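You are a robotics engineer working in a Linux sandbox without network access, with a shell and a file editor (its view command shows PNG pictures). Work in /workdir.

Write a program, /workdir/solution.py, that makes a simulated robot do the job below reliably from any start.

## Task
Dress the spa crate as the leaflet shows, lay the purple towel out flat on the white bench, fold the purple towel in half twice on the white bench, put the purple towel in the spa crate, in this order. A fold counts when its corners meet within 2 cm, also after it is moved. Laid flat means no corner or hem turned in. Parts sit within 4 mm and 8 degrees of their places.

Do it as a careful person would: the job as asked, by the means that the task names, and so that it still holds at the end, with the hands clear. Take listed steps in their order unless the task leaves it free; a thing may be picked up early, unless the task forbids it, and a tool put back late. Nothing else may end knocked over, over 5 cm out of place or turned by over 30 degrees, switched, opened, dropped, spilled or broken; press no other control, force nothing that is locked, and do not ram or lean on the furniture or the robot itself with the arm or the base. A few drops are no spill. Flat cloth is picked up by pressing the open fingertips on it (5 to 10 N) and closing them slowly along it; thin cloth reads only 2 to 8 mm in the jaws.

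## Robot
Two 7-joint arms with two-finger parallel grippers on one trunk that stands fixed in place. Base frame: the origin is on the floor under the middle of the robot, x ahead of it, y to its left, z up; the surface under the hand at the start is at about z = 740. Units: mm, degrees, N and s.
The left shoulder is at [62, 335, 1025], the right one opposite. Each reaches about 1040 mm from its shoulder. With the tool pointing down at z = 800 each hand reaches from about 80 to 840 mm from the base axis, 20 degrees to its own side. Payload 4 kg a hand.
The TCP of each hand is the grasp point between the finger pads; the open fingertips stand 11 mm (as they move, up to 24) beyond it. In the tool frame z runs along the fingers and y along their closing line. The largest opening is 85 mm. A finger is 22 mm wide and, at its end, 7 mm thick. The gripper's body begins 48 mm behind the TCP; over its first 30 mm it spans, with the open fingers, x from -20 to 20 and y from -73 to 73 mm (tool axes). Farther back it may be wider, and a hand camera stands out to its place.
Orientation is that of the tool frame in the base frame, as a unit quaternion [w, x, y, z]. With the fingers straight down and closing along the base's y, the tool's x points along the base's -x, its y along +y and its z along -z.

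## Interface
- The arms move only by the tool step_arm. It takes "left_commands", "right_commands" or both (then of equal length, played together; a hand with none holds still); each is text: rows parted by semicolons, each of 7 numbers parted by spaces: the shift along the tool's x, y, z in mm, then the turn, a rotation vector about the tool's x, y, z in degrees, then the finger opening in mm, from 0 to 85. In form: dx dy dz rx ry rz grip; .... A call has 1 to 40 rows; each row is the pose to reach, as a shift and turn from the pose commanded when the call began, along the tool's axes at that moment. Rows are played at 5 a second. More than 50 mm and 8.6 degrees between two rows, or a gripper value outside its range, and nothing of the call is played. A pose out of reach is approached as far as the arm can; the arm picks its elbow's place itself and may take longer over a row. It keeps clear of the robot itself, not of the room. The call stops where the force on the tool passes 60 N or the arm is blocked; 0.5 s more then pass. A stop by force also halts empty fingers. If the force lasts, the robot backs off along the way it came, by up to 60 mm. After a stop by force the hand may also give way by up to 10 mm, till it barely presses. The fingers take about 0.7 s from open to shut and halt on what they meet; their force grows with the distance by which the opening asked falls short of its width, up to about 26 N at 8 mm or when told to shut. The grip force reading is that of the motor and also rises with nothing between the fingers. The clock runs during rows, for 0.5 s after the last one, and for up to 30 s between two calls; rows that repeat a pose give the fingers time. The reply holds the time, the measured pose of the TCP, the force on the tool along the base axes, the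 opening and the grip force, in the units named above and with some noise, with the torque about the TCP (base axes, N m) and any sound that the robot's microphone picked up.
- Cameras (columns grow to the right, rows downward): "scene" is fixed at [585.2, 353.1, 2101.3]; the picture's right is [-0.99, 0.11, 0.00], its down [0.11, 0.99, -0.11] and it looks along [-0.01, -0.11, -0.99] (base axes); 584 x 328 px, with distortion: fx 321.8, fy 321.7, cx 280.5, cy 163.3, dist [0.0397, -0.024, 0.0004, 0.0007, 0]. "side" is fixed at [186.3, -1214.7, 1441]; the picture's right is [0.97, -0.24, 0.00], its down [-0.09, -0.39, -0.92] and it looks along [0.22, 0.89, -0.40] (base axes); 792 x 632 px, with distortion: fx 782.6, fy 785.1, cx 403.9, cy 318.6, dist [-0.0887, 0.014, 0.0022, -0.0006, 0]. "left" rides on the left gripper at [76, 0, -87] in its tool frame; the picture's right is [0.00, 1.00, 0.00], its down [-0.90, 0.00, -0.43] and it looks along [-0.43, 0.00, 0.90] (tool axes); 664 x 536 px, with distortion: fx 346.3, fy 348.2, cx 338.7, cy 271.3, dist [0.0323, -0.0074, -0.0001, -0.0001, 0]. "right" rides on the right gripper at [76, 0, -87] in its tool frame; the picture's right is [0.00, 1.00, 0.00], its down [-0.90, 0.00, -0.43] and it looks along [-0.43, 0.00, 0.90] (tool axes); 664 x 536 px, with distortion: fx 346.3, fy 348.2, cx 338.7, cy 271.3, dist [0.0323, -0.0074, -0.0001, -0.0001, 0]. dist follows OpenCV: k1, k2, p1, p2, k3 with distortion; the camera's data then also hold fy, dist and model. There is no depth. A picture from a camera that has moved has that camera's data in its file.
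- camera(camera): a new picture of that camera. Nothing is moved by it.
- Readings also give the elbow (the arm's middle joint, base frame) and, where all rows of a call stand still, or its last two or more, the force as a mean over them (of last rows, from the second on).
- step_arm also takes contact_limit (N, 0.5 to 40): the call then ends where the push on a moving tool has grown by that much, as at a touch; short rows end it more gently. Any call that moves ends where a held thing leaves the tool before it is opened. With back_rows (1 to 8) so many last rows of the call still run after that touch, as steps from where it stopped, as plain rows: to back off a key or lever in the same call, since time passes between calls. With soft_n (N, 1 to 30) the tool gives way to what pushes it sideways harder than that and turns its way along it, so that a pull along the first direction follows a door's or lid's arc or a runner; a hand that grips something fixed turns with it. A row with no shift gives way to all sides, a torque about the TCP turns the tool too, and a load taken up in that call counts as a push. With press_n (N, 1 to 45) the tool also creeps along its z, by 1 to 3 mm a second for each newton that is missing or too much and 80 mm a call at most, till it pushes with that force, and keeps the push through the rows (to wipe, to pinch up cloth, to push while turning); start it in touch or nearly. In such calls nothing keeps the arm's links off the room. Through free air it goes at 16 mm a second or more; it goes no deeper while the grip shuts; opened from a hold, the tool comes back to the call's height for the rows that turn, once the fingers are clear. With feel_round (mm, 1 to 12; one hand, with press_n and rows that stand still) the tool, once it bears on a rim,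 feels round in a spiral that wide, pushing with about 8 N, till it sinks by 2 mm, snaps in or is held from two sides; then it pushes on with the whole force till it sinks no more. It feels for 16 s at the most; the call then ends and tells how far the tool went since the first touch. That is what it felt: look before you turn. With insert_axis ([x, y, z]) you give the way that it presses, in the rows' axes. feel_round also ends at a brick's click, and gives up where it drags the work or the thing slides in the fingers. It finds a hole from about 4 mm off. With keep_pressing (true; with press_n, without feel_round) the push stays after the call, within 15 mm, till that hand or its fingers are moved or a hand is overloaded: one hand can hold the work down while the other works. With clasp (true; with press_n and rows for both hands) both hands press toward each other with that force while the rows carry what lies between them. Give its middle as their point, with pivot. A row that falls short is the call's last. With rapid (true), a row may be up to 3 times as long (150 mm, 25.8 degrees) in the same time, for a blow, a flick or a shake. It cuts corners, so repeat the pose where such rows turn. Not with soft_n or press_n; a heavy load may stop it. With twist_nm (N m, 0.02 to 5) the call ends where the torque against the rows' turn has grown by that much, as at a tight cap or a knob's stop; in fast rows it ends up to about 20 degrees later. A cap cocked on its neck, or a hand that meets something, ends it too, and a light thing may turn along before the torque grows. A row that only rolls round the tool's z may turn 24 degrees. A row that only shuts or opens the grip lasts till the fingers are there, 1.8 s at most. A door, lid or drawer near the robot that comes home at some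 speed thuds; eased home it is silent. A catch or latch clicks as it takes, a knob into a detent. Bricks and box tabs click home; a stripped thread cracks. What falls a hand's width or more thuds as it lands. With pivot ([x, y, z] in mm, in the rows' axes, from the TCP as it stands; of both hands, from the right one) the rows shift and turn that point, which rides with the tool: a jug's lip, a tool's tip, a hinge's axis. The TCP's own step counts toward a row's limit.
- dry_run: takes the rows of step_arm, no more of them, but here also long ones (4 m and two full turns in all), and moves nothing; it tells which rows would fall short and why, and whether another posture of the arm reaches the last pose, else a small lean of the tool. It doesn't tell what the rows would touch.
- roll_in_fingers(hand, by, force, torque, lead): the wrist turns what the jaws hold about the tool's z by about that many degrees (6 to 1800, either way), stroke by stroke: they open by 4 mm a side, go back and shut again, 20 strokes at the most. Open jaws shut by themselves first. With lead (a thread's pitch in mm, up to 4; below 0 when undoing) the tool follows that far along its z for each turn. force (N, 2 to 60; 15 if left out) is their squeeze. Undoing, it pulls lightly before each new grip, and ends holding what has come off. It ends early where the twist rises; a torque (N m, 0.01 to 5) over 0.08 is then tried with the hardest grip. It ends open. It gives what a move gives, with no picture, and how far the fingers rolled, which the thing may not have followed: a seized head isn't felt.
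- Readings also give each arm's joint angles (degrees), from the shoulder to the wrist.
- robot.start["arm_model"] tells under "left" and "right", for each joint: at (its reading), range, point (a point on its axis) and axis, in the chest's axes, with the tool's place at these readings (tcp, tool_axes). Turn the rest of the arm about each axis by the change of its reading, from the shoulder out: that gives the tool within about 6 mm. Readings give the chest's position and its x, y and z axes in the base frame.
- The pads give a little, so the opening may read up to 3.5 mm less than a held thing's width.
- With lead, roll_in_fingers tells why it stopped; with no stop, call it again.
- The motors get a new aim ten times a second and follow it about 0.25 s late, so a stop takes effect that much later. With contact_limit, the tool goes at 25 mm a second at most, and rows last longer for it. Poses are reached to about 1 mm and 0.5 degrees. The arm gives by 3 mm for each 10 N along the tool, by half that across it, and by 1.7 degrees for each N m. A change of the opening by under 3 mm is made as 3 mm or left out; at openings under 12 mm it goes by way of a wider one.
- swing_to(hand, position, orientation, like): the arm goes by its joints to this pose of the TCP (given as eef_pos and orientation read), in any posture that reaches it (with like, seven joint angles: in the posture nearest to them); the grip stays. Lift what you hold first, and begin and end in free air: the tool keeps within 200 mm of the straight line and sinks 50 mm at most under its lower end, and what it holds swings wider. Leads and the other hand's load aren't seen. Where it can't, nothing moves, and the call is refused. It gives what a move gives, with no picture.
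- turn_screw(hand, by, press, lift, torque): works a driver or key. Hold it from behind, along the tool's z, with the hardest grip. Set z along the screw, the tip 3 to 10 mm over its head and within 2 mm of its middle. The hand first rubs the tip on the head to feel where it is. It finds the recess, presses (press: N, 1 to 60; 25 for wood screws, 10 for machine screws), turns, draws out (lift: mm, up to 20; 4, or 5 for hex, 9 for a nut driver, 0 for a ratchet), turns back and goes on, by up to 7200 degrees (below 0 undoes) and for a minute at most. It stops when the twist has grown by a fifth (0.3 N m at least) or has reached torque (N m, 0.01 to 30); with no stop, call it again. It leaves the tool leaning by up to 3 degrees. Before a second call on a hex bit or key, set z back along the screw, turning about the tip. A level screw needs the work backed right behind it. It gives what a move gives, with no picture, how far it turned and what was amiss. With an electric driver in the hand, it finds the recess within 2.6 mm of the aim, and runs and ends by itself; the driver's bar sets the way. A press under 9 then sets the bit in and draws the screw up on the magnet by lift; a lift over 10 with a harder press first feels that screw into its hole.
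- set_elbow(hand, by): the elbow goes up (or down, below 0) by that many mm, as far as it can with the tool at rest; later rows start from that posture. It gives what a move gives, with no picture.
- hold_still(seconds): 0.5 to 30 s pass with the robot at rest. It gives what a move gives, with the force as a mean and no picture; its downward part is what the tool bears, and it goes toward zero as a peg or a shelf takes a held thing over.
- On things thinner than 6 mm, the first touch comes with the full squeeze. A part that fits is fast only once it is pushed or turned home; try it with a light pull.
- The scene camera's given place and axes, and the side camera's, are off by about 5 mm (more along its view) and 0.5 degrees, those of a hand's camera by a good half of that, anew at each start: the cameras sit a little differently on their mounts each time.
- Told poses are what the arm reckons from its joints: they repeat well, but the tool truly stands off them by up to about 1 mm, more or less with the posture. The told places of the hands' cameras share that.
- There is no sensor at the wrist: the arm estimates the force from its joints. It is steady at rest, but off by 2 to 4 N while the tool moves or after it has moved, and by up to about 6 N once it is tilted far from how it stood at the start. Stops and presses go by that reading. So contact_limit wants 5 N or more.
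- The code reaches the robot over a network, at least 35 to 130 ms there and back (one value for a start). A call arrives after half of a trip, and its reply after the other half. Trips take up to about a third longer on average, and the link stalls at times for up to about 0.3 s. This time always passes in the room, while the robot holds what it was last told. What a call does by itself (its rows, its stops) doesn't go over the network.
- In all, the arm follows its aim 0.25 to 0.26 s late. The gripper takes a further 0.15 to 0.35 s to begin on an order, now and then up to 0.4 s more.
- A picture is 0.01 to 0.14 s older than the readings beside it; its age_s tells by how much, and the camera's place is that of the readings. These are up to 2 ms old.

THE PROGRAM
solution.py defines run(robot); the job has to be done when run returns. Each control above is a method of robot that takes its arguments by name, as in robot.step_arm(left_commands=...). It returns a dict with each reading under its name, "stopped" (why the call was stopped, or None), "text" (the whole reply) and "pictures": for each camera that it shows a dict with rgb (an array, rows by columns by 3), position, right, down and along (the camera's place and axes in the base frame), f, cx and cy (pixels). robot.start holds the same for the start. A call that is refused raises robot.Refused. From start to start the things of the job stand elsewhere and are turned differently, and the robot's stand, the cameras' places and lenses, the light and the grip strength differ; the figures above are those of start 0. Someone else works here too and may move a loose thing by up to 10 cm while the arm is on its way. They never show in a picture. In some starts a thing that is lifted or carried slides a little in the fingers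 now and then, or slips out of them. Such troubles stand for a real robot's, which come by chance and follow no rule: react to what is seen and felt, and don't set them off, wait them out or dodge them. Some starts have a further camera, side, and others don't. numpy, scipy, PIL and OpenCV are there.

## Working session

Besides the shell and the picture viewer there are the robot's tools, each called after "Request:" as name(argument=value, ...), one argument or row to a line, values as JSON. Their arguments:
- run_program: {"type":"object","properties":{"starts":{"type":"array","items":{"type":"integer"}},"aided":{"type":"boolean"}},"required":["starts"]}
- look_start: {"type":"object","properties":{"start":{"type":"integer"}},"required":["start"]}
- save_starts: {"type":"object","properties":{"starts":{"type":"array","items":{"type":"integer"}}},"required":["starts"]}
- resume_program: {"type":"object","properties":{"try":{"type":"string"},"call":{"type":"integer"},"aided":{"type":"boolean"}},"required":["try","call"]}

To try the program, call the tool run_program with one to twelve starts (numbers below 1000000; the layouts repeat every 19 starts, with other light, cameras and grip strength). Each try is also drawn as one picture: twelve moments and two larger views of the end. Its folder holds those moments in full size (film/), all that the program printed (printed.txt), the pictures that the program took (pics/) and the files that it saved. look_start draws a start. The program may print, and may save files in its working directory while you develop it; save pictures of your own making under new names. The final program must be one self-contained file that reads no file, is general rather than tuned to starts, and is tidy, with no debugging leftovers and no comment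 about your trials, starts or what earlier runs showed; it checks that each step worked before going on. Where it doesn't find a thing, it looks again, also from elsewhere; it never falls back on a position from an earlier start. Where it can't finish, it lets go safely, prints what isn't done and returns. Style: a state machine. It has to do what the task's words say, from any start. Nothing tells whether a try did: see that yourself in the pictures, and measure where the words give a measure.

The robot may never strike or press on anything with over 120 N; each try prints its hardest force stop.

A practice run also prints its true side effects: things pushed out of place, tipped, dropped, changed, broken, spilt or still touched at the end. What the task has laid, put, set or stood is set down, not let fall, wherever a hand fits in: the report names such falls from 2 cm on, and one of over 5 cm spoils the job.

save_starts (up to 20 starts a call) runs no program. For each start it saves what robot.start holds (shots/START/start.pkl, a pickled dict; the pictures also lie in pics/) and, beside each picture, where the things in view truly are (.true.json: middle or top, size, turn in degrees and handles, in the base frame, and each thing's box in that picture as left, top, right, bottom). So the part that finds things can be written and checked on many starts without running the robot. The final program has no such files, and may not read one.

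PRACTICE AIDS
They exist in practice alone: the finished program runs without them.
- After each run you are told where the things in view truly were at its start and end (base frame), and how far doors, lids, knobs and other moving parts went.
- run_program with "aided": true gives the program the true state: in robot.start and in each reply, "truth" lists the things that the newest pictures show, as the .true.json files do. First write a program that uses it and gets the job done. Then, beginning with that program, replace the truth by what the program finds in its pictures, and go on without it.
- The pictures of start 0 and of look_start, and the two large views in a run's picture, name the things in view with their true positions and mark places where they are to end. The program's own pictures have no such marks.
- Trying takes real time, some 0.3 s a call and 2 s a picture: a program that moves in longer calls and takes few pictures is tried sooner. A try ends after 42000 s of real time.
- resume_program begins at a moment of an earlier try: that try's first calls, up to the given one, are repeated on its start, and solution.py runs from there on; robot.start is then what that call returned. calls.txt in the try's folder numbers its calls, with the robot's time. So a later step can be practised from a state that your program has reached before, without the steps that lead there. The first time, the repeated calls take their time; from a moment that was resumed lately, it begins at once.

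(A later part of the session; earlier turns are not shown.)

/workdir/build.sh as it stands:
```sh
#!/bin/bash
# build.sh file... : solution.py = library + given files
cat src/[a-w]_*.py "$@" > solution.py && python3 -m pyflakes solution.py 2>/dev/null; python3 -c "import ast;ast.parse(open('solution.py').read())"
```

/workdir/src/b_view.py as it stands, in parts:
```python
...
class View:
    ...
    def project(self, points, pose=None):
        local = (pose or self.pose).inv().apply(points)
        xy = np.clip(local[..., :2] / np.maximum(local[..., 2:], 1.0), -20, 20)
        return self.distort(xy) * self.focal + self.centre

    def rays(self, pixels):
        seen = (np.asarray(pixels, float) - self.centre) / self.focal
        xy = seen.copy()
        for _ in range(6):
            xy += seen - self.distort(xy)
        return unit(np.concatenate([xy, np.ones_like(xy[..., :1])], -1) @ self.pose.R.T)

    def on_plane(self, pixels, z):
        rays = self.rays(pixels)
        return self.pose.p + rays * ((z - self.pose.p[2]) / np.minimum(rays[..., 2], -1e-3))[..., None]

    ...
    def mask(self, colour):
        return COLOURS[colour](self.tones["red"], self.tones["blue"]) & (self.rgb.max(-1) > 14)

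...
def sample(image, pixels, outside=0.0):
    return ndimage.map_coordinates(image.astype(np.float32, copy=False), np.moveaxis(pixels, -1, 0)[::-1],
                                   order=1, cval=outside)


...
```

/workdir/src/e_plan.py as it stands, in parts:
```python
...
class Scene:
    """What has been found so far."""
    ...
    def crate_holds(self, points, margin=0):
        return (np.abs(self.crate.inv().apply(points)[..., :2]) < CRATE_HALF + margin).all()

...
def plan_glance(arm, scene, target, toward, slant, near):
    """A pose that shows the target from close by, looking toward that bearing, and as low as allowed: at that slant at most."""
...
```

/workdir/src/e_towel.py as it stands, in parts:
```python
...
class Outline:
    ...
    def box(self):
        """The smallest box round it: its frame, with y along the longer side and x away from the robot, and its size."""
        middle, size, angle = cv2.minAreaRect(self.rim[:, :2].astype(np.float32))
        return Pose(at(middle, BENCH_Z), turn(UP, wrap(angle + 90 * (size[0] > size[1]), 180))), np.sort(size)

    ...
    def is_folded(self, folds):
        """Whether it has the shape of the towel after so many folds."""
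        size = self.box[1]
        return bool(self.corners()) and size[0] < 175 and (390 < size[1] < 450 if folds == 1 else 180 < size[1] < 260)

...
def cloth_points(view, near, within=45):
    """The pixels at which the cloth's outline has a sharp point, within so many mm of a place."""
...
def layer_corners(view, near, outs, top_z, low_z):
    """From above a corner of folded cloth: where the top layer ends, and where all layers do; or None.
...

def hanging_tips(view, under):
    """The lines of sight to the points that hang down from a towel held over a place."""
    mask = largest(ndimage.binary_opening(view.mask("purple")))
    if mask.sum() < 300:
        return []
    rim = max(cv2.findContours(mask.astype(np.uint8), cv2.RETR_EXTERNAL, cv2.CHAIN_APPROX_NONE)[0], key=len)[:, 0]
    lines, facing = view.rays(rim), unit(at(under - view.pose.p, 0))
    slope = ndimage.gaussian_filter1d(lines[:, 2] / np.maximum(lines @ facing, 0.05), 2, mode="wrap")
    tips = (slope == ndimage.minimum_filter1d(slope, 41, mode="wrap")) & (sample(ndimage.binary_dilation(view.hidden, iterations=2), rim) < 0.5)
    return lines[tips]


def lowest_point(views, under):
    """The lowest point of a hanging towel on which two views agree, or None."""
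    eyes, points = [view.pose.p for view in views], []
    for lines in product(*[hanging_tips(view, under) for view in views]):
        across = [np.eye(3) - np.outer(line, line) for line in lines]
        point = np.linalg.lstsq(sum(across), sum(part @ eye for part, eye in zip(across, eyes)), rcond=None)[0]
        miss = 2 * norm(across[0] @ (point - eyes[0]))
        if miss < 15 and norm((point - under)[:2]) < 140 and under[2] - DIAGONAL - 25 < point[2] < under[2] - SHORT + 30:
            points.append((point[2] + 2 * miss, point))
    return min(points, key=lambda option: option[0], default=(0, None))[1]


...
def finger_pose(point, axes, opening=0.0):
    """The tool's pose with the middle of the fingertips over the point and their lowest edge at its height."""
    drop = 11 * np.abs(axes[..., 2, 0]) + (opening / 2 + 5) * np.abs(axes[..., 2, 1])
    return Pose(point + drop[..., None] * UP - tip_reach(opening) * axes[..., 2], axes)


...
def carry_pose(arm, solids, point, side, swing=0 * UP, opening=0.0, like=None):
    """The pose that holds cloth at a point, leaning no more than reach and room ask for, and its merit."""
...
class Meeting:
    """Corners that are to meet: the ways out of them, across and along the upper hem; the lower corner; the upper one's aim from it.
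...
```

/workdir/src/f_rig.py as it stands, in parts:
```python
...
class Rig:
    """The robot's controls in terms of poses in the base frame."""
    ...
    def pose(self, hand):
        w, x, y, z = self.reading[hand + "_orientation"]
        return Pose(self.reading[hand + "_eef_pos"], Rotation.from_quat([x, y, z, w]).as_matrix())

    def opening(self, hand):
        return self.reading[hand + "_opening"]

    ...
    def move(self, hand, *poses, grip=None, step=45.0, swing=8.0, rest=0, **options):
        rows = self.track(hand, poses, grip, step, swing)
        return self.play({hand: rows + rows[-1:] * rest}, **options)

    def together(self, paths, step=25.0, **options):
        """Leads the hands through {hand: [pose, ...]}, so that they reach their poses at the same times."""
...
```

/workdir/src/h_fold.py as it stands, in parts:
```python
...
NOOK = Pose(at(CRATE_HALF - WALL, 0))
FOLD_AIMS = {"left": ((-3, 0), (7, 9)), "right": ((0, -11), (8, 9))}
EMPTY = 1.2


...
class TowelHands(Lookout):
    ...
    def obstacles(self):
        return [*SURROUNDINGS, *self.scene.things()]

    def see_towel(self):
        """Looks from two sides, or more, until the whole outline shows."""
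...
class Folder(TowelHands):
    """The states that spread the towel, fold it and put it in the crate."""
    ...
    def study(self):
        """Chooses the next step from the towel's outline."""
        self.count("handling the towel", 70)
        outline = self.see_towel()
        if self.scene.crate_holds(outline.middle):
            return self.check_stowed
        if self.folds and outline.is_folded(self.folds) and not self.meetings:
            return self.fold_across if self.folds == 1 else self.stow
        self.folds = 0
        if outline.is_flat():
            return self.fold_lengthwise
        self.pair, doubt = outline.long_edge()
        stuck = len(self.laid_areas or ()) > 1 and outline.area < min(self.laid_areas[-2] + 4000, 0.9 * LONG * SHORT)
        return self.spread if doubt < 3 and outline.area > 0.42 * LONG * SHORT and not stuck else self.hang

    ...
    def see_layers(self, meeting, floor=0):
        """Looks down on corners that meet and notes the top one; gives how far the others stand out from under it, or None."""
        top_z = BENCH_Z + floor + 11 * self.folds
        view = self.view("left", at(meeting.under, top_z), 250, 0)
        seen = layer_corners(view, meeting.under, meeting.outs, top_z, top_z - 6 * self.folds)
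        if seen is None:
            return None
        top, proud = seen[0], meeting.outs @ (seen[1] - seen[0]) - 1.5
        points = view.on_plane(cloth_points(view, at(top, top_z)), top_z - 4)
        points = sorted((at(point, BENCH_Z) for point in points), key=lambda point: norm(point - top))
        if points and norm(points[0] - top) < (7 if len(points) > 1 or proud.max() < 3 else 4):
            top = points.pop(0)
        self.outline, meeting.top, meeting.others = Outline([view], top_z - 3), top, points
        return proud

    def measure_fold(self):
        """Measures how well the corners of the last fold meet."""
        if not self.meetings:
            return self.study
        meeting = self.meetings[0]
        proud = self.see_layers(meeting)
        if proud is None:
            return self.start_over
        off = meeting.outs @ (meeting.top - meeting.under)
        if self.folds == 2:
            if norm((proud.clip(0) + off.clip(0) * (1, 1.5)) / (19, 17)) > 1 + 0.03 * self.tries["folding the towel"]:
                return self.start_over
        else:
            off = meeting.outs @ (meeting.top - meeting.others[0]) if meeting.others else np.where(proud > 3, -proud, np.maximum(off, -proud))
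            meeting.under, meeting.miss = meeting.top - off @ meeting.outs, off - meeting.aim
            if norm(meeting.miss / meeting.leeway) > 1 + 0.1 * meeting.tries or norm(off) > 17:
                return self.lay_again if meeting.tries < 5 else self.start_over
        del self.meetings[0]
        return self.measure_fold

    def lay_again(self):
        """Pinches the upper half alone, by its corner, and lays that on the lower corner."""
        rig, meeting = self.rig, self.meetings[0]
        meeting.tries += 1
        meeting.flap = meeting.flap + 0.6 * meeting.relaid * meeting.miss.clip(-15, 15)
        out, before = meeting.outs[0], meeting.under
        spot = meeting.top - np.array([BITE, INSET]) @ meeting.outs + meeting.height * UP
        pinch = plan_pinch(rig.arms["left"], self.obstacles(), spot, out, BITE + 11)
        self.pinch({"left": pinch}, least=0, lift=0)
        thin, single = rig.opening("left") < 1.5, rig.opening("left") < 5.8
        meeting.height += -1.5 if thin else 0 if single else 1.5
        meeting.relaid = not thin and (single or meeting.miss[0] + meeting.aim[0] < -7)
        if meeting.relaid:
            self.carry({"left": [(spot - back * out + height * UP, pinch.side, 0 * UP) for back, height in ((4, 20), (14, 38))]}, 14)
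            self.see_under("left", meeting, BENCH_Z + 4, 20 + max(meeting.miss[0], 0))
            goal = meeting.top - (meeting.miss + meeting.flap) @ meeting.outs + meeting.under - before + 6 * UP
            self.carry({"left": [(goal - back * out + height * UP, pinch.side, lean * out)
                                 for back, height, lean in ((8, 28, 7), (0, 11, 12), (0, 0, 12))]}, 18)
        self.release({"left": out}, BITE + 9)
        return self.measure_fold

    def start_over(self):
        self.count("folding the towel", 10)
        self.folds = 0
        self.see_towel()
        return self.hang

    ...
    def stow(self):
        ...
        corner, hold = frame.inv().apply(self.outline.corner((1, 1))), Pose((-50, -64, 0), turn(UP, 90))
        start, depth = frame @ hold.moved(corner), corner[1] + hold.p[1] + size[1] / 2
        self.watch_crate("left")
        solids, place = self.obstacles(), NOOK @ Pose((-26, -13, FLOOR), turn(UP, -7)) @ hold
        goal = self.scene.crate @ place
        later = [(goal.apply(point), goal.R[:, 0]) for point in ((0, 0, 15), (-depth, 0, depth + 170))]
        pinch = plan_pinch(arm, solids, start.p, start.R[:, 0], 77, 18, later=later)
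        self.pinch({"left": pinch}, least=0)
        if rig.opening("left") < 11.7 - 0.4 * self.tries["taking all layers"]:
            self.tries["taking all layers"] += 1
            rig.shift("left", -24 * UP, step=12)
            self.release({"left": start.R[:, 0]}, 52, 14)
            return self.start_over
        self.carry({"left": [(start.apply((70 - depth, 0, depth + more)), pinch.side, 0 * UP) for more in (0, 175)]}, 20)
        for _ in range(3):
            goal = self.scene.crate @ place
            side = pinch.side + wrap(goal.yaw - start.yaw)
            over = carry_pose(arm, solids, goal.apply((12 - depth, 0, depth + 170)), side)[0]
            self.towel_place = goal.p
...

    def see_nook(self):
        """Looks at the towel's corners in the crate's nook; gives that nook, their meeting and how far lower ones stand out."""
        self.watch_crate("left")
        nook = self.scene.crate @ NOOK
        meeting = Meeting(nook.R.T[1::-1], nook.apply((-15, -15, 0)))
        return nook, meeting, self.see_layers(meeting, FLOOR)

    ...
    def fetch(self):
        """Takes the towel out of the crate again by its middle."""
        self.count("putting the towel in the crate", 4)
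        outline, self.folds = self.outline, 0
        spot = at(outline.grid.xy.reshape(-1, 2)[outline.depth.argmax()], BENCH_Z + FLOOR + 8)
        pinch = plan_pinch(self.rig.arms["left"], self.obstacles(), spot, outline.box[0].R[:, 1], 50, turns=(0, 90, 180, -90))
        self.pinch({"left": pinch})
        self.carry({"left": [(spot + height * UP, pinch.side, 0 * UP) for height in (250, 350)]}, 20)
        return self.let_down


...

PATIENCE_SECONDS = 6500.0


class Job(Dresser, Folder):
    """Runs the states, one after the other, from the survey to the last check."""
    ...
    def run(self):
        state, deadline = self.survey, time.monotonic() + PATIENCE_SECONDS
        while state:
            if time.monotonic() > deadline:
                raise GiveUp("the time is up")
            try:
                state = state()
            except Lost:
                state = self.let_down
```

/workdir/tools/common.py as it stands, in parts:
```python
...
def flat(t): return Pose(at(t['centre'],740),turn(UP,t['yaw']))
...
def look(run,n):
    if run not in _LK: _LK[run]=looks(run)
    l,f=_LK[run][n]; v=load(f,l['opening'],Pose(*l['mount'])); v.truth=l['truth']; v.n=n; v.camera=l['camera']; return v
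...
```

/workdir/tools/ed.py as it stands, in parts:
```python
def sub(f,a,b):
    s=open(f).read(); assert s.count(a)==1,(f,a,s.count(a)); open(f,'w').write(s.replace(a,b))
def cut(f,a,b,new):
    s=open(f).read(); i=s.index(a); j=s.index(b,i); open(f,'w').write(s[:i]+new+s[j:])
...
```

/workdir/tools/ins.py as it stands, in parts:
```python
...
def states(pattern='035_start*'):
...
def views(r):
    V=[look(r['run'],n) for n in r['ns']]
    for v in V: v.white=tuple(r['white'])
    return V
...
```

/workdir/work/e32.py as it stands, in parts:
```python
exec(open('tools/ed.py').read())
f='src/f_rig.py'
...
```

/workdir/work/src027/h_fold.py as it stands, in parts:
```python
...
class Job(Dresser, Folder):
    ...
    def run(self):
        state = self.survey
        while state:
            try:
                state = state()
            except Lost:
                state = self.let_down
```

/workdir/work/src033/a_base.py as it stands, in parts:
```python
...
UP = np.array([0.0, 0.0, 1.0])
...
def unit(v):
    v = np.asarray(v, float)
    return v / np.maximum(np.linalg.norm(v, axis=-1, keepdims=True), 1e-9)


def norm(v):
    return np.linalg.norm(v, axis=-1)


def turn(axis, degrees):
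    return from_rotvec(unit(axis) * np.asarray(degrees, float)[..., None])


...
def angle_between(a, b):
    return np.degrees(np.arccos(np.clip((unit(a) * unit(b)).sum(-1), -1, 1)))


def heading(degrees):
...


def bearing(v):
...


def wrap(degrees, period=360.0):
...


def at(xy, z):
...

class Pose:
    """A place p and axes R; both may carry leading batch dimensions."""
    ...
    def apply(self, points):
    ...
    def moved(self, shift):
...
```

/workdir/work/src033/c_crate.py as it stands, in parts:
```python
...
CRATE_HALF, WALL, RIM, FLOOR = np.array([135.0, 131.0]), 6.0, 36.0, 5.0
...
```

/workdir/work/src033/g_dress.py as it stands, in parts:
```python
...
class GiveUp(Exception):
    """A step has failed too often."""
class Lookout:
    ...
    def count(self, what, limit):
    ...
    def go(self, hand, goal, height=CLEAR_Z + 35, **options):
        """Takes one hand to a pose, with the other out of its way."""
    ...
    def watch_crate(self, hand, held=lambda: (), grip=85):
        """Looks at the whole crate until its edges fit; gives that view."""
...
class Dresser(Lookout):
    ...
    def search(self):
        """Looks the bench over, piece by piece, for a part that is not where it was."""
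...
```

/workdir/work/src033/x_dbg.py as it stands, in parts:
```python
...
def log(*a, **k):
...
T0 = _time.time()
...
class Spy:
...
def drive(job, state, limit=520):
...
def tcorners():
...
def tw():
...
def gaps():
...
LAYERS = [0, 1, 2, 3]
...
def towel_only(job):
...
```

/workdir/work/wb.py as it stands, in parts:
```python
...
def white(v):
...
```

```bash
cd /workdir && cp -r src work/src035 && cat > /tmp/e1.py <<'EOF'
exec(open('tools/ed.py').read())
cut(t,'def hanging_tips(','def hanging_tips(','''def crossing(views, lines):
    """The point where lines of sight from two views come closest, and by how much they miss each other."""
    eyes, across = [view.pose.p for view in views], [np.eye(3) - np.outer(line, line) for line in lines]
    point = np.linalg.lstsq(sum(across), sum(part @ eye for part, eye in zip(across, eyes)), rcond=None)[0]
    return point, 2 * norm(across[0] @ (point - eyes[0]))


def stack_height(above, glances, top, outs):
    """How high the top corner of a stack truly is, from its place `top` in a view from above and from slanted views."""
    heights = []
    for view in glances:
        seen = layer_corners(view, top, outs, top[2], top[2])
        if seen:
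            point, miss = crossing((above, view), (unit(top - above.pose.p), unit(at(seen[0], top[2]) - view.pose.p)))
            heights += [point[2]] * int(miss < 6)
    return np.median(heights) if heights else np.inf


def lower_corners(above, glances, top):
    """The corners below the top one of a stack on which two slanted views and the one from above agree."""
    cloth, corners = ndimage.binary_dilation(above.mask("purple"), iterations=2), []
    for pair in combinations(glances, 2):
        for lines in product(*[view.rays(cloth_points(view, top - 12 * UP)) for view in pair]):
            point, miss = crossing(pair, lines)
            if miss < 2 and 3 < top[2] - point[2] < 23 and norm((point - top)[:2]) < 32 and sample(cloth, above.project(point[None]))[0] > 0.5:
                corners.append(point)
    return corners


def widest_gap(points):
    return max(norm((a - b)[:2]) for a, b in product(points, points))


''')
sub(t,'''    eyes, points = [view.pose.p for view in views], []
    for lines in product(*[hanging_tips(view, under) for view in views]):
        across = [np.eye(3) - np.outer(line, line) for line in lines]
        point = np.linalg.lstsq(sum(across), sum(part @ eye for part, eye in zip(across, eyes)), rcond=None)[0]
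        miss = 2 * norm(across[0] @ (point - eyes[0]))
''','''    points = []
    for lines in product(*[hanging_tips(view, under) for view in views]):
        point, miss = crossing(views, lines)
''')
EOF
cat tools/ed.py; python3 /tmp/e1.py; grep -n "^def " src/e_towel.py | head -12
cat > tools/i6.py <<'EOF'
exec(open('/workdir/tools/ins.py').read())
S=states(*sys.argv[1:])
for i,r in enumerate(S):
    if r['word'] in ('bench-v','crate-v') or r['proud'] is None: continue
    V=views(r); z0=740+r['floor']; o=r['k'][3]; L=lambda p:(p-o)@r['outs'].T
    G=[v for v,w in zip(V[1:],r['ways']) if w in (0,45,90)]; top=at(r['top'],z0+22)
    pts=V[0].on_plane(cloth_points(V[0],top,36),z0+14)
    e1=max(widest_gap([top,*pts]),*r['proud']); lc=lower_corners(V[0],G,top); e2=max(e1,widest_gap([top,*pts,*lc])); h=stack_height(V[0],G,top,r['outs'])-z0
    print('%2d %s %2.0f e1 %2.0f e2 %2.0f %s z%2.0f h%4.1f'%(i,r['word'][0]+r['word'][-1],r['gap'],e1,e2,'<<<' if e2<r['gap']-2.5 else '>>>' if e2>r['gap']+3 else '   ',o[2]-z0,h),' '.join('%+3.0f,%+3.0f'%tuple(L(k)) for k in r['k'][:3]),'|',' '.join('%+.0f,%+.0f,%.0f'%(*L(p),p[2]-z0) for p in lc) if e2>e1+2 else '')
EOF
python3 tools/i6.py
```

```text
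def sub(f,a,b):
    s=open(f).read(); assert s.count(a)==1,(f,a,s.count(a)); open(f,'w').write(s.replace(a,b))
def cut(f,a,b,new):
    s=open(f).read(); i=s.index(a); j=s.index(b,i); open(f,'w').write(s[:i]+new+s[j:])
h,t,g,x='src/h_fold.py','src/e_towel.py','src/g_dress.py','src/x_dbg.py'
163:def cloth_points(view, near, within=45):
178:def layer_corners(view, near, outs, top_z, low_z):
201:def crossing(views, lines):
208:def stack_height(above, glances, top, outs):
219:def lower_corners(above, glances, top):
230:def widest_gap(points):
234:def hanging_tips(view, under):
246:def lowest_point(views, under):
258:def finger_pose(point, axes, opening=0.0):
264:def cloth_axes(side, lean, swing):
269:def comfort(arm, tools, opening, solids):
275:def carry_pose(arm, solids, point, side, swing=0 * UP, opening=0.0, like=None):
 0 bh 26 e1 26 e2 26     z23 h25.4 +18,+11 +24,+12 +10, +8 | 
 2 ld 31 e1 30 e2 30     z22 h24.5 +29,+10 +20,+13  +9, +7 | 
 3 pd 31 e1 31 e2 31     z21 h23.6 +30, +9 +24, +7 +12, +6 | 
 4 bh  8 e1  8 e2  8     z22 h25.1  +5, +6  +1, +5  +5, +2 | 
 5 ld 17 e1 12 e2 13 <<< z16 h20.6 -16, +7 -10, +7  -1, +3 | 
 6 pd 17 e1  9 e2 18     z17 h22.0 -14,+10  -8, +8  +1, +3 | -16,+8,0 -1,+2,9 -9,+9,7 -16,+8,1 -9,+2,-0 -1,+2,8 -16,+9,2 -9,+7,5 -1,+2,7
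 8 bh 18 e1 19 e2 19     z28 h30.5  +7, +8  +3, +4 +11,-10 | 
10 ld 22 e1 25 e2 42 >>> z14 h18.8  +6, -2  +6, -3 +15,-16 | +5,-3,2 +7,-4,4 +16,-19,12 -24,-6,4 -15,-4,6
11 pd 22 e1 12 e2 12 <<< z14 h20.6  +6, +1  +8, -1 +13,-18 | 
12 bh 16 e1 17 e2 18     z24 h27.3 +14, +3 +16, +2 +14, -2 | 
14 ld 22 e1 13 e2 13 <<< z35 h38.2  +4,-22 +12, -5 +10, -4 | 
16 pd 21 e1 18 e2 21     z20 h24.1 +10, -8 +19, -8 +15, -5 | +19,-9,9 +0,-0,18 +18,-9,6 -0,-1,17 +18,-12,5
17 bh 15 e1 12 e2 16     z23 h27.1  -3, +4  +0, -5  +8, -6 | -4,+3,3 +7,-6,14 +7,-8,13
18 ld 13 e1 13 e2 13     z21 h25.6  +7, -5  +4,-10 +10, -8 | 
19 pd 14 e1 17 e2 17     z20 h24.3  +7, -6  +6,-12  +9,-11 | 
20 bh  9 e1 12 e2 12     z20 h23.5  +5, +2  +8, -1  +9, +3 | 
21 ld 10 e1  9 e2 12     z25 h27.5  -7, +7  -0, +2  -1, +6 | -7,+7,7
22 pd 14 e1 11 e2 13     z20 h22.9  +5, +0 +12, -7 +10, -1 | 
23 bh  9 e1  4 e2  4 <<< z18 h23.5  -1, +1  +2, -7  +2, -4 | 
24 ld 23 e1 18 e2 20     z15 h20.2 -16, +9  +0, -7  +0, -4 | -16,+9,3
25 pd 22 e1 14 e2 22     z14 h19.2 -12, +7  +3, -9  +3, -5 | -5,-6,2 -12,+6,5 +1,-0,14 +2,-5,8 -13,+6,4 +2,+0,14 -13,+5,2 +2,+0,14 +2,-10,2
27 bh 13 e1 12 e2 12     z21 h24.4 +10, +1  +7, -7 +11, -6 | 
28 ld 17 e1 18 e2 20     z35 h37.1  -1, +1  -2,-10  +9,-13 | 
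29 pd 16 e1 19 e2 31 >>> z33 h36.6  -1, -1  -3,-11  +8,-14 | -1,-2,9 +9,-15,10 -2,-2,8 +8,-15,9 +8,-16,9 -18,-2,8 -2,-2,7
30 bh 16 e1 19 e2 19     z32 h36.2  +9, +9  +9, +6 +16, -3 | 
32 ld 25 e1 26 e2 28     z20 h23.5 +19, +7  -6,+13 +10, +2 | -6,+14,7 -8,+14,5 +18,+8,5 +18,+7,1 -9,+12,3
33 pd 17 e1 16 e2 16     z20 h23.2 +13, +5  -1,+11 +11, -2 | 
35 bh 22 e1 24 e2 24     z23 h24.8 +19, +5 +21, -2 +20, -8 | 
37 ld 21 e1 23 e2 24     z24 h28.9  -1, +6  +7, +0 +12,-11 | 
38 pd 22 e1 23 e2 26 >>> z20 h26.3  +1, +6  +9, -0 +14,-12 | -1,+8,3 +7,-0,5 +8,+0,6
39 bh 27 e1 28 e2 28     z18 h22.1  -9, +8  -5,+12  +8,-11 | 
41 bh 20 e1 21 e2 22     z30 h31.2  +4,+11  +5,+14 +17, -2 | 
43 bh  9 e1  4 e2 10     z20 h23.0  -3, +3  +4, -3  +2, -2 | -4,+4,0 +4,-3,5 -4,+4,0 +3,-3,4 +3,-4,3 -4,+4,1
44 ld  8 e1  9 e2 13 >>> z18 h22.0  -7, +2  -5, +6  -6, +4 | -6,+1,2 +1,-6,12
45 pd  5 e1  2 e2  5     z20 h24.2  -4, +2  -2, +4  -4, +3 | -6,+0,-1 -4,+0,0 -4,+2,2
46 bh 15 e1 10 e2 10 <<< z24 h27.7  -2, +7  +5, +6  +7, -5 | 
47 bh 29 e1 36 e2 36 >>> z34 h31.8 +21, +9 +17, +9 +28, -7 | 
49 bh 14 e1 16 e2 16     z22 h24.9  +9,+12  +7, +8 +10, +1 | 
50 ld 26 e1 27 e2 28     z28 h31.7 -13,+23  -6,+19  +2, +8 | 
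51 pd 14 e1 13 e2 13     z22 h25.0  +3, +6 +11, +2  +9, -6 | 
52 bh 38 e1 15 e2 15 <<< z44 h35.3 +11, +3 +10, +8 -19,-15 | 
53 bh 13 e1  8 e2  8 <<< z22 h24.8  +6, -4  +6,-11  +7,-11 | 
54 bh  9 e1 11 e2 11     z21 h24.3  +5, +3  +8, +1  +9, +2 | 
55 ld 24 e1 13 e2 16 <<< z37 h38.3 -13, -8 +11,-11 +11, -3 | +9,-13,5 +8,-4,13 +8,-14,4 +7,-14,4
56 pd 19 e1 15 e2 16 <<< z21 h24.0  +6, -4 +15,-11 +14, -5 | 
57 bh 11 e1 12 e2 14     z23 h24.1  +3, +1  +7, -6 +11, -3 | 
58 bh 11 e1  9 e2  9     z22 h24.1  +3, -1  +5, -9  +6, -2 | 
59 ld 19 e1  3 e2 10 <<< z18 h19.9 -11,-10  -2,-19  -0,-10 | +3,-9,11 +1,+1,18
61 pd 25 e1  2 e2  2 <<< z10 h16.2 -19,-12  -2,-25  -2,-13 | 
62 bh 11 e1 11 e2 12     z22 h25.0  +0,+10  +3, +2  +9, +4 | 
63 bh 19 e1 21 e2 21     z20 h24.1 +15, +8 +17, +9 +17, -1 | 
65 ld 22 e1 22 e2 24     z26 h31.4  -9,+15  +2,+12 +10, +4 | 
66 pd 17 e1 19 e2 19     z20 h24.0  +9,+13 +16, +5 +17, +1 | 
67 bh 15 e1 18 e2 18     z25 h28.3 +12, +1  +9, -9 +15, +1 | 
69 ld 24 e1 21 e2 45 >>> z38 h42.5 +14,-19 +12,-16 +17, -2 | +16,-20,5 +19,-14,12 -24,-3,10
70 pd 28 e1 30 e2 31     z25 h32.0 +25,-13 +15,-14 +16, -1 | 
71 bh 23 e1 25 e2 25     z25 h27.6 +16,+15 +19,+13  +5,+16 | 
73 bh 11 e1 12 e2 12     z21 h25.7  +1,+10  +6, +1  +8, +8 | 
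74 ld 12 e1 13 e2 13     z20 h24.1  +7, -0  +4, -7 +12, -0 | 
75 pd 13 e1 13 e2 13     z20 h23.6  +9, -0 +10, -8 +12, -3 | 
76 bh 34 e1 37 e2 37 >>> z24 h26.6 +26, -0 +21, +7 +33, -7 | 
```

```bash
cd /workdir && cat > tools/st.py <<'EOF'
import glob,re,sys
for run in sys.argv[1:]:
  for d in sorted(glob.glob('/workdir/keep/%s_start*'%run)):
    L=open(d+'/log.txt').read().split('\n'); out=[]
    for i,l in enumerate(L):
        if l.startswith('stow #'):
            s=''
            for m in L[i+1:i+9]:
                a=re.match(r'  pinch .*lean (\S+) .*\[([\d.]+)\]$',m); b=re.match(r'  release .*\]\), ([\d.]+), ',m); c=re.search(r'layers .* max (\d+)',m)
                if a and not s: s+='%s %s'%(a[1],a[2])
                elif b and '>' not in s: s+='>'+b[1]
                elif c: s+=' gap'+c[1]; break
                elif m.startswith('start_over'): s+=' OVER'; break
            out.append(s)
    if out: print(d[-12:],' | '.join(out))
EOF
python3 tools/st.py 034 035; grep -n "def count" -A6 src/*.py; grep -n "class Lookout" -A32 src/g_dress.py
```

```text
034_start400 0/22 14.8>13.3
034_start401 0/22 13.3>9.9 gap57 | -5/28 17.1>15.7
034_start402 0/28 16.3>16.3
034_start403 0/28 16.4>16.4 gap13 | 0/28 11.5>10.8 gap45 | 0/28 11.2>11.2
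034_start404 0/22 11.6>10.4 gap21 | -10/28 12.8
034_start405 0/28 13.5>12.3 gap19 | 0/28 17.1>16.8 gap18 | 0/28 17.1>16.8 gap28 | 0/28 14.1>12.9
034_start407 0/22 16.7>14.8
034_start408 0/22 16.6>16.3 gap9 | 0/28 13.3>12.6 gap5 | 0/28 13.3>12.6 gap19 | 0/28 18.9>17.0 gap9 | 0/28 17.0
034_start409 0/22 12.8>12.8 gap12 | 0/28 12.8>12.5 gap10 | 0/28 18.5>18.5 gap20 | 0/28 18.0>17.5 gap23 | 0/28 16.8>15.2
034_start411 0/28 14.0>13.3 gap22 | 0/28 17.6>17.2 gap10 | 0/28 16.8>16.4 gap18 | 0/28 14.0>13.7 gap13 | 0/28 14.0>12.7
034_start415 15/22 16.4>17.2 gap22 | 10/22 18.3>18.1 gap16 | 15/22 16.0>14.0
034_start416 0/28 19.2>18.5 gap26 | 0/28 15.6>15.2 gap21 | 0/28 14.0>13.7
035_start420 0/28 13.9>13.3 gap31 | -5/28 13.3>12.1 gap17
035_start421 0/28 14.0>12.4 gap22 | 0/28 16.4>11.6 gap22 | 0/28 13.6>12.0 gap13
035_start422 0/28 12.4>12.0 gap10 | 0/28 12.8>11.6 gap23 | 0/28 12.4>11.6 gap17
035_start423 0/22 12.8>12.0 gap25 | 0/28 14.0>12.8 gap21
035_start425 0/22 11.6>11.6 OVER | 0/28 13.3>11.2 gap8
035_start427 0/28 12.2>10.9 gap172 | 5/28 13.4>12.5 gap26
035_start428 0/28 10.3>10.3 OVER
035_start430 0/22 13.2>12.0 gap24
035_start431 0/22 10.4>10.4 OVER | 0/28 12.5>11.3 gap19
035_start432 0/22 11.2>11.2 OVER | -5/28 12.4>11.5 gap22
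035_start435 0/28 14.4>13.1 gap24 | 0/28 11.6>11.6 OVER | 0/22 11.6>10.8 gap12
src/g_dress.py:15:    def count(self, what, limit):
src/g_dress.py-16-        self.tries[what] += 1
src/g_dress.py-17-        if self.tries[what] > limit:
src/g_dress.py-18-            raise GiveUp("%s failed %d times" % (what, limit))
src/g_dress.py-19-
src/g_dress.py-20-    def park(self, *hands):
src/g_dress.py-21-        goals = {hand: PARKS[hand] for hand in hands if not self.rig.is_at(hand, PARKS[hand])}
9:class Lookout:
10-    """Keeps the scene up to date with the hands' cameras."""
11-
12-    def __init__(self, robot):
13-        self.rig, self.scene, self.tries, self.part = Rig(robot), Scene(), Counter(), None
14-
15-    def count(self, what, limit):
16-        self.tries[what] += 1
17-        if self.tries[what] > limit:
18-            raise GiveUp("%s failed %d times" % (what, limit))
19-
20-    def park(self, *hands):
21-        goals = {hand: PARKS[hand] for hand in hands if not self.rig.is_at(hand, PARKS[hand])}
22-        if goals:
23-            self.rig.travel(goals, 1000, self.scene.solids())
24-
25-    def go(self, hand, goal, height=CLEAR_Z + 35, **options):
26-        """Takes one hand to a pose, with the other out of its way."""
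27-        self.park(*set(HANDS) - {hand})
28-        return self.rig.travel({hand: goal}, height, self.scene.solids(), **options)
29-
30-    def view(self, hand, target, distance, slant, unlike=(), rolled=False, grip=85):
31-        goal = plan_view(self.rig.arms[hand], self.scene, target, distance, slant, self.rig.pose(hand),
32-                         [] if rolled else [view.pose.p for view in unlike], [view.tool for view in unlike] * rolled)
33-        self.go(hand, goal, grip=grip)
34-        return self.rig.look(hand)
35-
36-    def barred(self, view):
37-        """The pixels where no part is to be sought: off the bench, on the leaflet's drawings, on the crate's label."""
38-        barred = view.hidden | ~view.cover(box_corners((198, -400, BENCH_Z), (978, 780, BENCH_Z + 70)))
39-        barred |= view.cover(self.scene.leaflet.apply(on_leaflet([(-215, 15), (215, 15), (215, 300), (-215, 300)])))
40-        return barred
41-
```

```bash
cd /workdir && grep -h -B1 "^fetch" keep/035_start*/log.txt | grep see | cut -c1-110; grep -n "def watch_crate" -A14 src/g_dress.py; grep -n "def crate_holds" -A6 src/*.py; cat work/mock3.py | head -60
```

```text
  see #305 a0.268 box [146. 224.] PACK 31  -1,-6 -1,-18 -6,-31 z [ 8. 14. 22. 26.]
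  see #235 a0.271 box [153. 219.] PACK 22  -2,+2 -19,+6 -1,-6 z [ 8. 14. 19. 19.]
  see #525 a0.269 box [151. 216.] PACK 21  -1,+9 +3,+5 +9,-9 z [ 8. 14. 19. 25.]
  see #267 a0.274 box [152. 217.] PACK 14  -7,+7 -1,+5 +0,-5 z [ 8. 13. 19. 25.]
  see #478 a0.276 box [160. 215.] PACK 21  -15,+15 -11,+17 -4,+15 z [ 8.  8. 13. 16.]
  see #284 a0.264 box [154. 212.] PACK 18  +9,-11 -5,+1 -1,-11 z [ 8. 14. 17. 26.]
  see #159 a0.248 box [152. 209.] PACK 172  -8,+168 -23,+170 -16,+163 z [17.  8. 14. 25.]
  see #258 a0.267 box [153. 212.] PACK 28  -0,-10 +13,-8 +15,-24 z [14. 19. 24. 30.]
70:    def watch_crate(self, hand, held=lambda: (), grip=85):
71-        """Looks at the whole crate until its edges fit; gives that view."""
72-        views = []
73-        for _ in range(5):
74-            views.append(self.view(hand, self.scene.crate.p, 370, 10, views[-2:], rolled=True, grip=grip))
75-            if self.follow_crate(views[-1], held()):
76-                return views[-1]
77-        raise GiveUp("the crate's edges don't show")
78-
79-    def calibrate(self, hand):
80-        """Finds how the hand's camera sits on its mount, from three views of the crate with the wrist rolled."""
81-        views = []
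82-        for _ in range(8):
83-            views = views[-2:] + [self.view(hand, self.scene.crate.p, 400, 16, views[-2:], rolled=True)]
84-            self.find_crate(views[-1:])
src/e_plan.py:54:    def crate_holds(self, points, margin=0):
src/e_plan.py-55-        return (np.abs(self.crate.inv().apply(points)[..., :2]) < CRATE_HALF + margin).all()
src/e_plan.py-56-
src/e_plan.py-57-    def surfaces(self, place):
src/e_plan.py-58-        """The heights over the bench on which a part may rest there."""
src/e_plan.py-59-        return (FLOOR, POCKET_FLOOR, INSERT_TOP) if self.crate_holds(place) else (0, BOARD_TOP)
src/e_plan.py-60-
import os,sys,pickle,shutil
d='/workdir/work/099_start%s'%sys.argv[1]; shutil.rmtree(d,ignore_errors=True); os.makedirs(d); os.chdir(d)
exec(open('/workdir/solution.py').read())
class R:
    start=pickle.load(open('/workdir/shots/0/start.pkl','rb'))
    class Refused(Exception): pass
def play(self,rows,**k):
    for hand,tr in rows.items():
        last=self.pose(hand)
        for p,g in tr:
            assert norm(p.p-last.p)<50.1 and norm(rotvec(last.R.T@p.R))<8.7 and 0<=g<=85,(hand,p.p,last.p,g); last=p
        x,y,z,w=Rotation.from_matrix(last.R).as_quat(); self.reading[hand+'_eef_pos']=last.p; self.reading[hand+'_orientation']=[w,x,y,z]
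        self.grip[hand]=g; self.reading[hand+'_opening']=max(g,13.); self.reading[hand+'_joint angles']=self.arms[hand].solve(last)[0]
    self.robot.t+=0.5+0.2*max(map(len,rows.values()))
Rig.play=play; Rig.look=lambda s,c: s.white.setdefault('left',(0.1,0.2)); Rig.raise_elbows=lambda *a: None
class P:
    box=(Pose((560,480,740)),np.array([147.,218]))
    def corner(s,w): return np.array([633,589,740.])
    def mismatch(*a): return 0
KNOWN['purple towel']=dict(own_corners=[[633,589,743],[630,575,748],[635,583,754],[619,590,761]],lies_open=.25,top_z=765,centre=[560,480,750])
def layers(self,m,floor=0): m.top=m.under.copy(); return np.array([5.,2.])
Folder.see_layers=layers; Lookout.watch_crate=lambda *a: None; Lookout.crate_has_moved=lambda *a: False
def towel_only(job):
    sc=job.scene; sc.crate=Pose((520,110,740),turn(UP,float(sys.argv[2]))); sc.seated={p:p.seat() for p in PARTS}; job.folds=2; job.outline=P()
    KNOWN['spa crate']=dict(centre=[520,110,758],yaw=float(sys.argv[2]))
    job.rig.play({h:job.rig.track(h,[PARKS[h]]) for h in HANDS}) if False else None
    job.meetings=[Meeting(np.array([[0,1.,0],[1,0,0]]),np.array([633,589,740.]))]
    return job.measure_fold
Folder.study=lambda s: s.stow
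Folder.fetch=lambda s: None; TowelHands.see_towel=lambda s: None
def wc(s,h):
    N_[0]+=1
    if N_[0]==2: KNOWN['purple towel']['own_corners']=(s.scene.crate@NOOK).apply([(-45,-40,8),(-38,-35,13),(-35,-33,19),(-33,-50,25)])
N_=[0]; Lookout.watch_crate=wc
run(R()); print(open('log.txt').read()[-2600:])
```

```bash
cd /workdir && cat > /tmp/e2.py <<'EOF'
exec(open('tools/ed.py').read())
sub(h,'''EMPTY = 1.2
''','''GLANCES = ((0, 36), (45, 44), (90, 47))
FOLD_TOLERANCE = 20.0
EMPTY = 1.2
''')
sub(h,'''        self.count("handling the towel", 70)
''','''        self.count("handling the towel", 250)
''')
sub(h,'''        points = view.on_plane(cloth_points(view, at(top, top_z)), top_z - 4)
''','''        points = view.on_plane(cloth_points(view, at(top, top_z)), top_z - 4 * self.folds)
''')
cut(h,'    def measure_fold(self):','    def lay_again(self):','''    def corners_meet(self, meeting, floor=0):
        """Whether all four corners lie together, as seen from above and then from three sides.

        A top corner that sags or stands up tells of a lower one that is astray."""
        limit, proud = FOLD_TOLERANCE - (2.5 if floor else 1) * self.patience(), self.see_layers(meeting, floor)
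        if proud is None:
            return False
        rig, above, top, glances = self.rig, self.outline.views[0], meeting.top + (floor + 22) * UP, []
        if max(widest_gap([top, *meeting.others]), *proud) > limit:
            return False
        for way, slant in GLANCES:
            target, toward = top + proud.clip(0) @ meeting.outs / 2 - 12 * UP, bearing(-heading(way)[:2] @ meeting.outs)
            self.go("left", plan_glance(rig.arms["left"], self.scene, target, toward, slant, rig.pose("left")), grip=85)
            glances.append(rig.look("left"))
        level = -0.5 < stack_height(above, glances, top, meeting.outs) - top[2] < 11
        return level and widest_gap([top, *meeting.others, *lower_corners(above, glances, top)]) <= limit

    def measure_fold(self):
        """Measures how well the corners of the last fold meet."""
        if not self.meetings:
            return self.study
        meeting = self.meetings[0]
        if self.folds == 2:
            del self.meetings[0]
            return self.study if self.corners_meet(meeting) else self.start_over
        proud = self.see_layers(meeting)
        if proud is None:
            return self.start_over
        off = meeting.outs @ (meeting.top - (meeting.others[0] if meeting.others else meeting.under))
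        if not meeting.others:
            off = np.where(proud > 3, -proud, np.maximum(off, -proud))
        meeting.under, meeting.miss = meeting.top - off @ meeting.outs, off - meeting.aim
        if norm(meeting.miss / meeting.leeway) > 1 + 0.1 * meeting.tries or norm(off) > 17:
            return self.lay_again if meeting.tries < 5 else self.start_over
        del self.meetings[0]
        return self.measure_fold

''')
sub(h,'''        self.count("folding the towel", 10)
''','')
sub(h,'''        if rig.opening("left") < 11.7 - 0.4 * self.tries["taking all layers"]:
            self.tries["taking all layers"] += 1
''','''        if rig.opening("left") < 10.2 + 1.2 * self.patience():
''')
cut(h,'    def see_nook(self):','        outline, self.folds = self.outline, 0','''    def find_nook(self):
        """The crate's nook as it now stands, and the meeting of the towel's corners in front of it."""
        self.watch_crate("left")
        nook = self.scene.crate @ NOOK
        return nook, Meeting(nook.R.T[1::-1], nook.apply((-37, -33, 0)))

    def square_up(self):
        """Presses on the towel and slides it into the nook, where the walls line its layers up; then back to where it lies flat."""
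        rig, (nook, meeting) = self.rig, self.find_nook()
        if self.see_layers(meeting, FLOOR) is None:
            return self.check_stowed
        way, out = nook.apply((-2, -2, 0)) - meeting.top, meeting.outs.sum(0)
        strokes = (meeting.top - 80 * out, way), (nook.apply((-80, -110, 0)), nook.R @ (-38, -32, 0))
        options = [carry_pose(rig.arms["left"], self.obstacles(), nook.apply((-82, -82, FLOOR + 14)), bearing(out) + side, opening=36)
                   for side in (0, 180)]
        axes = max(options, key=lambda option: option[1] - 0.03 * angle_between(option[0].R[:, 0], rig.pose("left").R[:, 0]))[0].R
        for spot, way in strokes:
            tool = finger_pose(spot + (FLOOR + 14) * UP, axes, 36)
            if not self.go("left", tool.moved(70 * UP), grip=36):
                break
            rig.move("left", tool.moved(20 * UP), step=20)
            rig.move("left", tool, tool, tool.moved(way), step=4, rest=2)
            rig.move("left", *(tool.moved(way + z * UP) for z in (8, 25, 80)), step=25)
        return self.check_stowed

    def check_stowed(self):
        """Sees that the towel lies within the crate's walls, still folded, with its corners together."""
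        meeting, outline = self.find_nook()[1], self.see_towel()
        neat = outline.is_folded(2) and outline.box[1][0] < 165 and self.scene.crate_holds(outline.rim, 15)
        if self.stowed and neat and self.corners_meet(meeting, FLOOR):
            return self.check_job
        if self.patience() < 0.07:
            raise GiveUp("the towel's corners were not seen to meet in the crate, and no time is left to fold it anew")
        self.outline, self.stowed = outline, False
        return self.fetch

    def fetch(self):
        """Takes the towel out of the crate again by its middle."""
''')
sub(h,'''PATIENCE_SECONDS = 6500.0


''','''''')
sub(h,'''        state, deadline = self.survey, time.monotonic() + PATIENCE_SECONDS
        while state:
            if time.monotonic() > deadline:
''','''        state = self.survey
        while state:
            if self.patience() < 0:
''')
sub(g,'''        self.rig, self.scene, self.tries, self.part = Rig(robot), Scene(), Counter(), None
''','''        self.rig, self.scene, self.tries, self.part = Rig(robot), Scene(), Counter(), None
        self.began = time.monotonic()

    def patience(self):
        """The share of the time for the job that is left."""
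        return 1 - (time.monotonic() - self.began) / PATIENCE_SECONDS
''')
EOF
python3 /tmp/e2.py; sed -n 1,10p src/g_dress.py; sed -n '/the job as a whole/,+5p' src/h_fold.py; python3 tools/names.py
```

```text
# ---------------------------------------------------------------- the job: looking round

class GiveUp(Exception):
    """A step has failed too often."""


class Lookout:
    """Keeps the scene up to date with the hands' cameras."""
# ---------------------------------------------------------------- the job as a whole

class Job(Dresser, Folder):
    """Runs the states, one after the other, from the survey to the last check."""

    def turn_to_towel(self):
unused local residuals pose
unused local residuals offset
unused local residuals trial
unused local notch_share notches
unused local square_corner back
unused local corners frame
unused local corners size
unused local hem_hidden points
unused local layer_corners every
unused local plan_lay hand
unused local plan_lay spots
unused local __init__ chest
unused local play back
unused local set_grip here
unused local pinch start
unused local carry first
unused local release track
unused local paths side
unused local spread inward
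unused local spread turned
unused local spread points
unused local fold_lengthwise goal
unused local fold_lengthwise pinch
unused local lay_again goal
unused local state o
unused RUN
unused dress_report
unused let_all_go
unused undone
```

```bash
cd /workdir && cat > /tmp/e3.py <<'EOF'
exec(open('tools/ed.py').read())
sub(g,'''class GiveUp(Exception):''','''PATIENCE_SECONDS = 25000.0


class GiveUp(Exception):''')
sub(h,'''as a whole

class Job''','''as a whole

class Job''')
EOF
python3 /tmp/e3.py; cp exp.py work/exp035.py; cat > exp.py <<'EOF'
def run(robot):
    job = Job(Spy(robot)); rig = job.rig; N = Counter(); SEEN = {}
    def rec(kind, **k): open('rec.jsonl', 'a').write(_json.dumps(dict(kind=kind, n=CALLS[0], trial=N['s'], **k), default=lambda a: np.round(np.asarray(a, float), 3).tolist()) + '\n')
    def gap(): k = tcorners(); return max(norm((a - b)[:2]) for a in k for b in k)
    def state(word, m, floor):
        k = tcorners()[LAYERS]; o = (job.scene.crate @ NOOK).p if floor else k[0]
        log('  STATE', word, 'max %.0f' % gap(), *['%.0f,%.0f,%.0f' % (*(m.outs @ (c - o)), c[2] - 740 - floor) for c in k])
    global stack_height, widest_gap
    sh, wg = stack_height, widest_gap
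    def stack_height(above, glances, top, outs):
        r = sh(above, glances, top, outs); SEEN['h'] = r - top[2] + 22; return r
    def widest_gap(p):
        r = wg(p); SEEN.setdefault('e', []).append(round(r, 1)); return r
    layers = job.see_layers
    def see_layers(m, floor=0):
        SEEN['proud'] = layers(m, floor)
        if floor and not SEEN.get('gate'): state('laid', m, floor)
        return SEEN['proud']
    job.see_layers = see_layers
    meet = job.corners_meet
    def corners_meet(m, floor=0):
        SEEN.clear(); SEEN['gate'] = True; first = len(LOOKS); r = meet(m, floor); word = 'pulled' if floor else 'bench'; SEEN['gate'] = False
        state(word, m, floor); log('  GATE', word, r, 'true %.1f' % gap(), 'est', SEEN.get('e'), 'proud', SEEN['proud'], 'h %.1f' % SEEN.get('h', 0))
        if m.top is not None:
            rec('inspect', word=word, ns=[l['n'] for l in LOOKS[first:]], ways=(0, 45, 90), top=m.top, proud=SEEN['proud'], outs=m.outs, under=m.under, k=tcorners()[LAYERS], floor=floor, crate=[*job.scene.crate.p, job.scene.crate.yaw], white=rig.white['left'])
        return r
    job.corners_meet = corners_meet
    late = lambda: _time.time() - T0 > 2500
    over, fetch_ = job.start_over, job.fetch
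    def start_over(): return None if late() else over()
    def fetch(): return None if late() else fetch_()
    def check_job():
        log('  ACCEPTED %.1f' % gap()); job.stowed = False
        if late(): return None
        job.see_towel(); return fetch
    job.start_over, job.fetch = start_over, fetch
    start = towel_only(job)
    def begin():
        s = start(); job.check_job = check_job; return s
    begin.__name__ = 'start'
    drive(job, begin, 4200); log('END t=%.0f real=%.0f' % (job.rig.robot.t, _time.time() - T0), tw(), gaps())
EOF
./build.sh src/x_dbg.py exp.py
cat > tools/i7.py <<'EOF'
# replays recorded views through the real corners_meet
exec(open('/workdir/tools/ins.py').read())
S=states(*sys.argv[1:]); n=Counter()
for i,r in enumerate(S):
    if r['word'] in ('bench-v','crate-v'): continue
    V=views(r); G=[V[0]]+[v for v,w in zip(V[1:],r['ways']) if w in (0,45,90)]
    job=Folder.__new__(Folder); job.folds=2; job.patience=lambda:0.85; job.go=lambda *a,**k:1; job.view=lambda *a:G.pop(0); job.scene=None
    class R: arms={'left':0}; pose=staticmethod(lambda h:0); look=staticmethod(lambda h:G.pop(0))
    job.rig=R; B=[]
    def plan_glance(arm,scene,target,toward,slant,near): B.append(wrap(toward-bearing(target-G[0].pose.p)))
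    under=np.array(r['under']) if not r['floor'] else (Pose(r['crate'][:3],turn(UP,r['crate'][3]))@NOOK).apply((-37,-33,0))
    try: ok=job.corners_meet(Meeting(r['outs'],under),r['floor'])
    except IndexError: ok=None
    n[r['word'],bool(ok),r['gap']<20]+=1
    print('%d:%s%.0f%s'%(i,r['word'][0],r['gap'],'+' if ok else '?' if ok is None else '-'),end=' ')
    if B and max(map(abs,B))>20: print('BEARING',np.round(B),end=' ')
print(); print(sorted(n.items()))
EOF
python3 tools/i7.py
```

```text
0:b26- 2:l31- 3:p31- 4:b8+ 5:l17- 6:p17+ 8:b18- 10:l22- 11:p22- 12:b16+ 14:l22- 16:p21- 17:b15+ 18:l13+ 19:p14+ 20:b9+ 21:l10+ 22:p14+ 23:b9+ 24:l23- 25:p22- 27:b13+ 28:l17- 29:p16- 30:b16- 32:l25- 33:p17+ 35:b22- 37:l21- 38:p22- 39:b27- 41:b20- 43:b9+ 44:l8+ 45:p5+ 46:b15+ 47:b29- 49:b14+ 50:l26- 51:p14+ 52:b38- 53:b13+ 54:b9+ 55:l24- 56:p19+ 57:b11+ 58:b11+ 59:l19- 61:p25- 62:b11+ 63:b19- 65:l22- 66:p17- 67:b15+ 69:l24- 70:p28- 71:b23- 73:b11+ 74:l12+ 75:p13+ 76:b34- 
[(('bench', False, np.False_), 7), (('bench', False, np.True_), 4), (('bench', True, np.True_), 16), (('laid', False, np.False_), 10), (('laid', False, np.True_), 3), (('laid', True, np.True_), 4), (('pulled', False, np.False_), 7), (('pulled', False, np.True_), 2), (('pulled', True, np.True_), 8)]
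```

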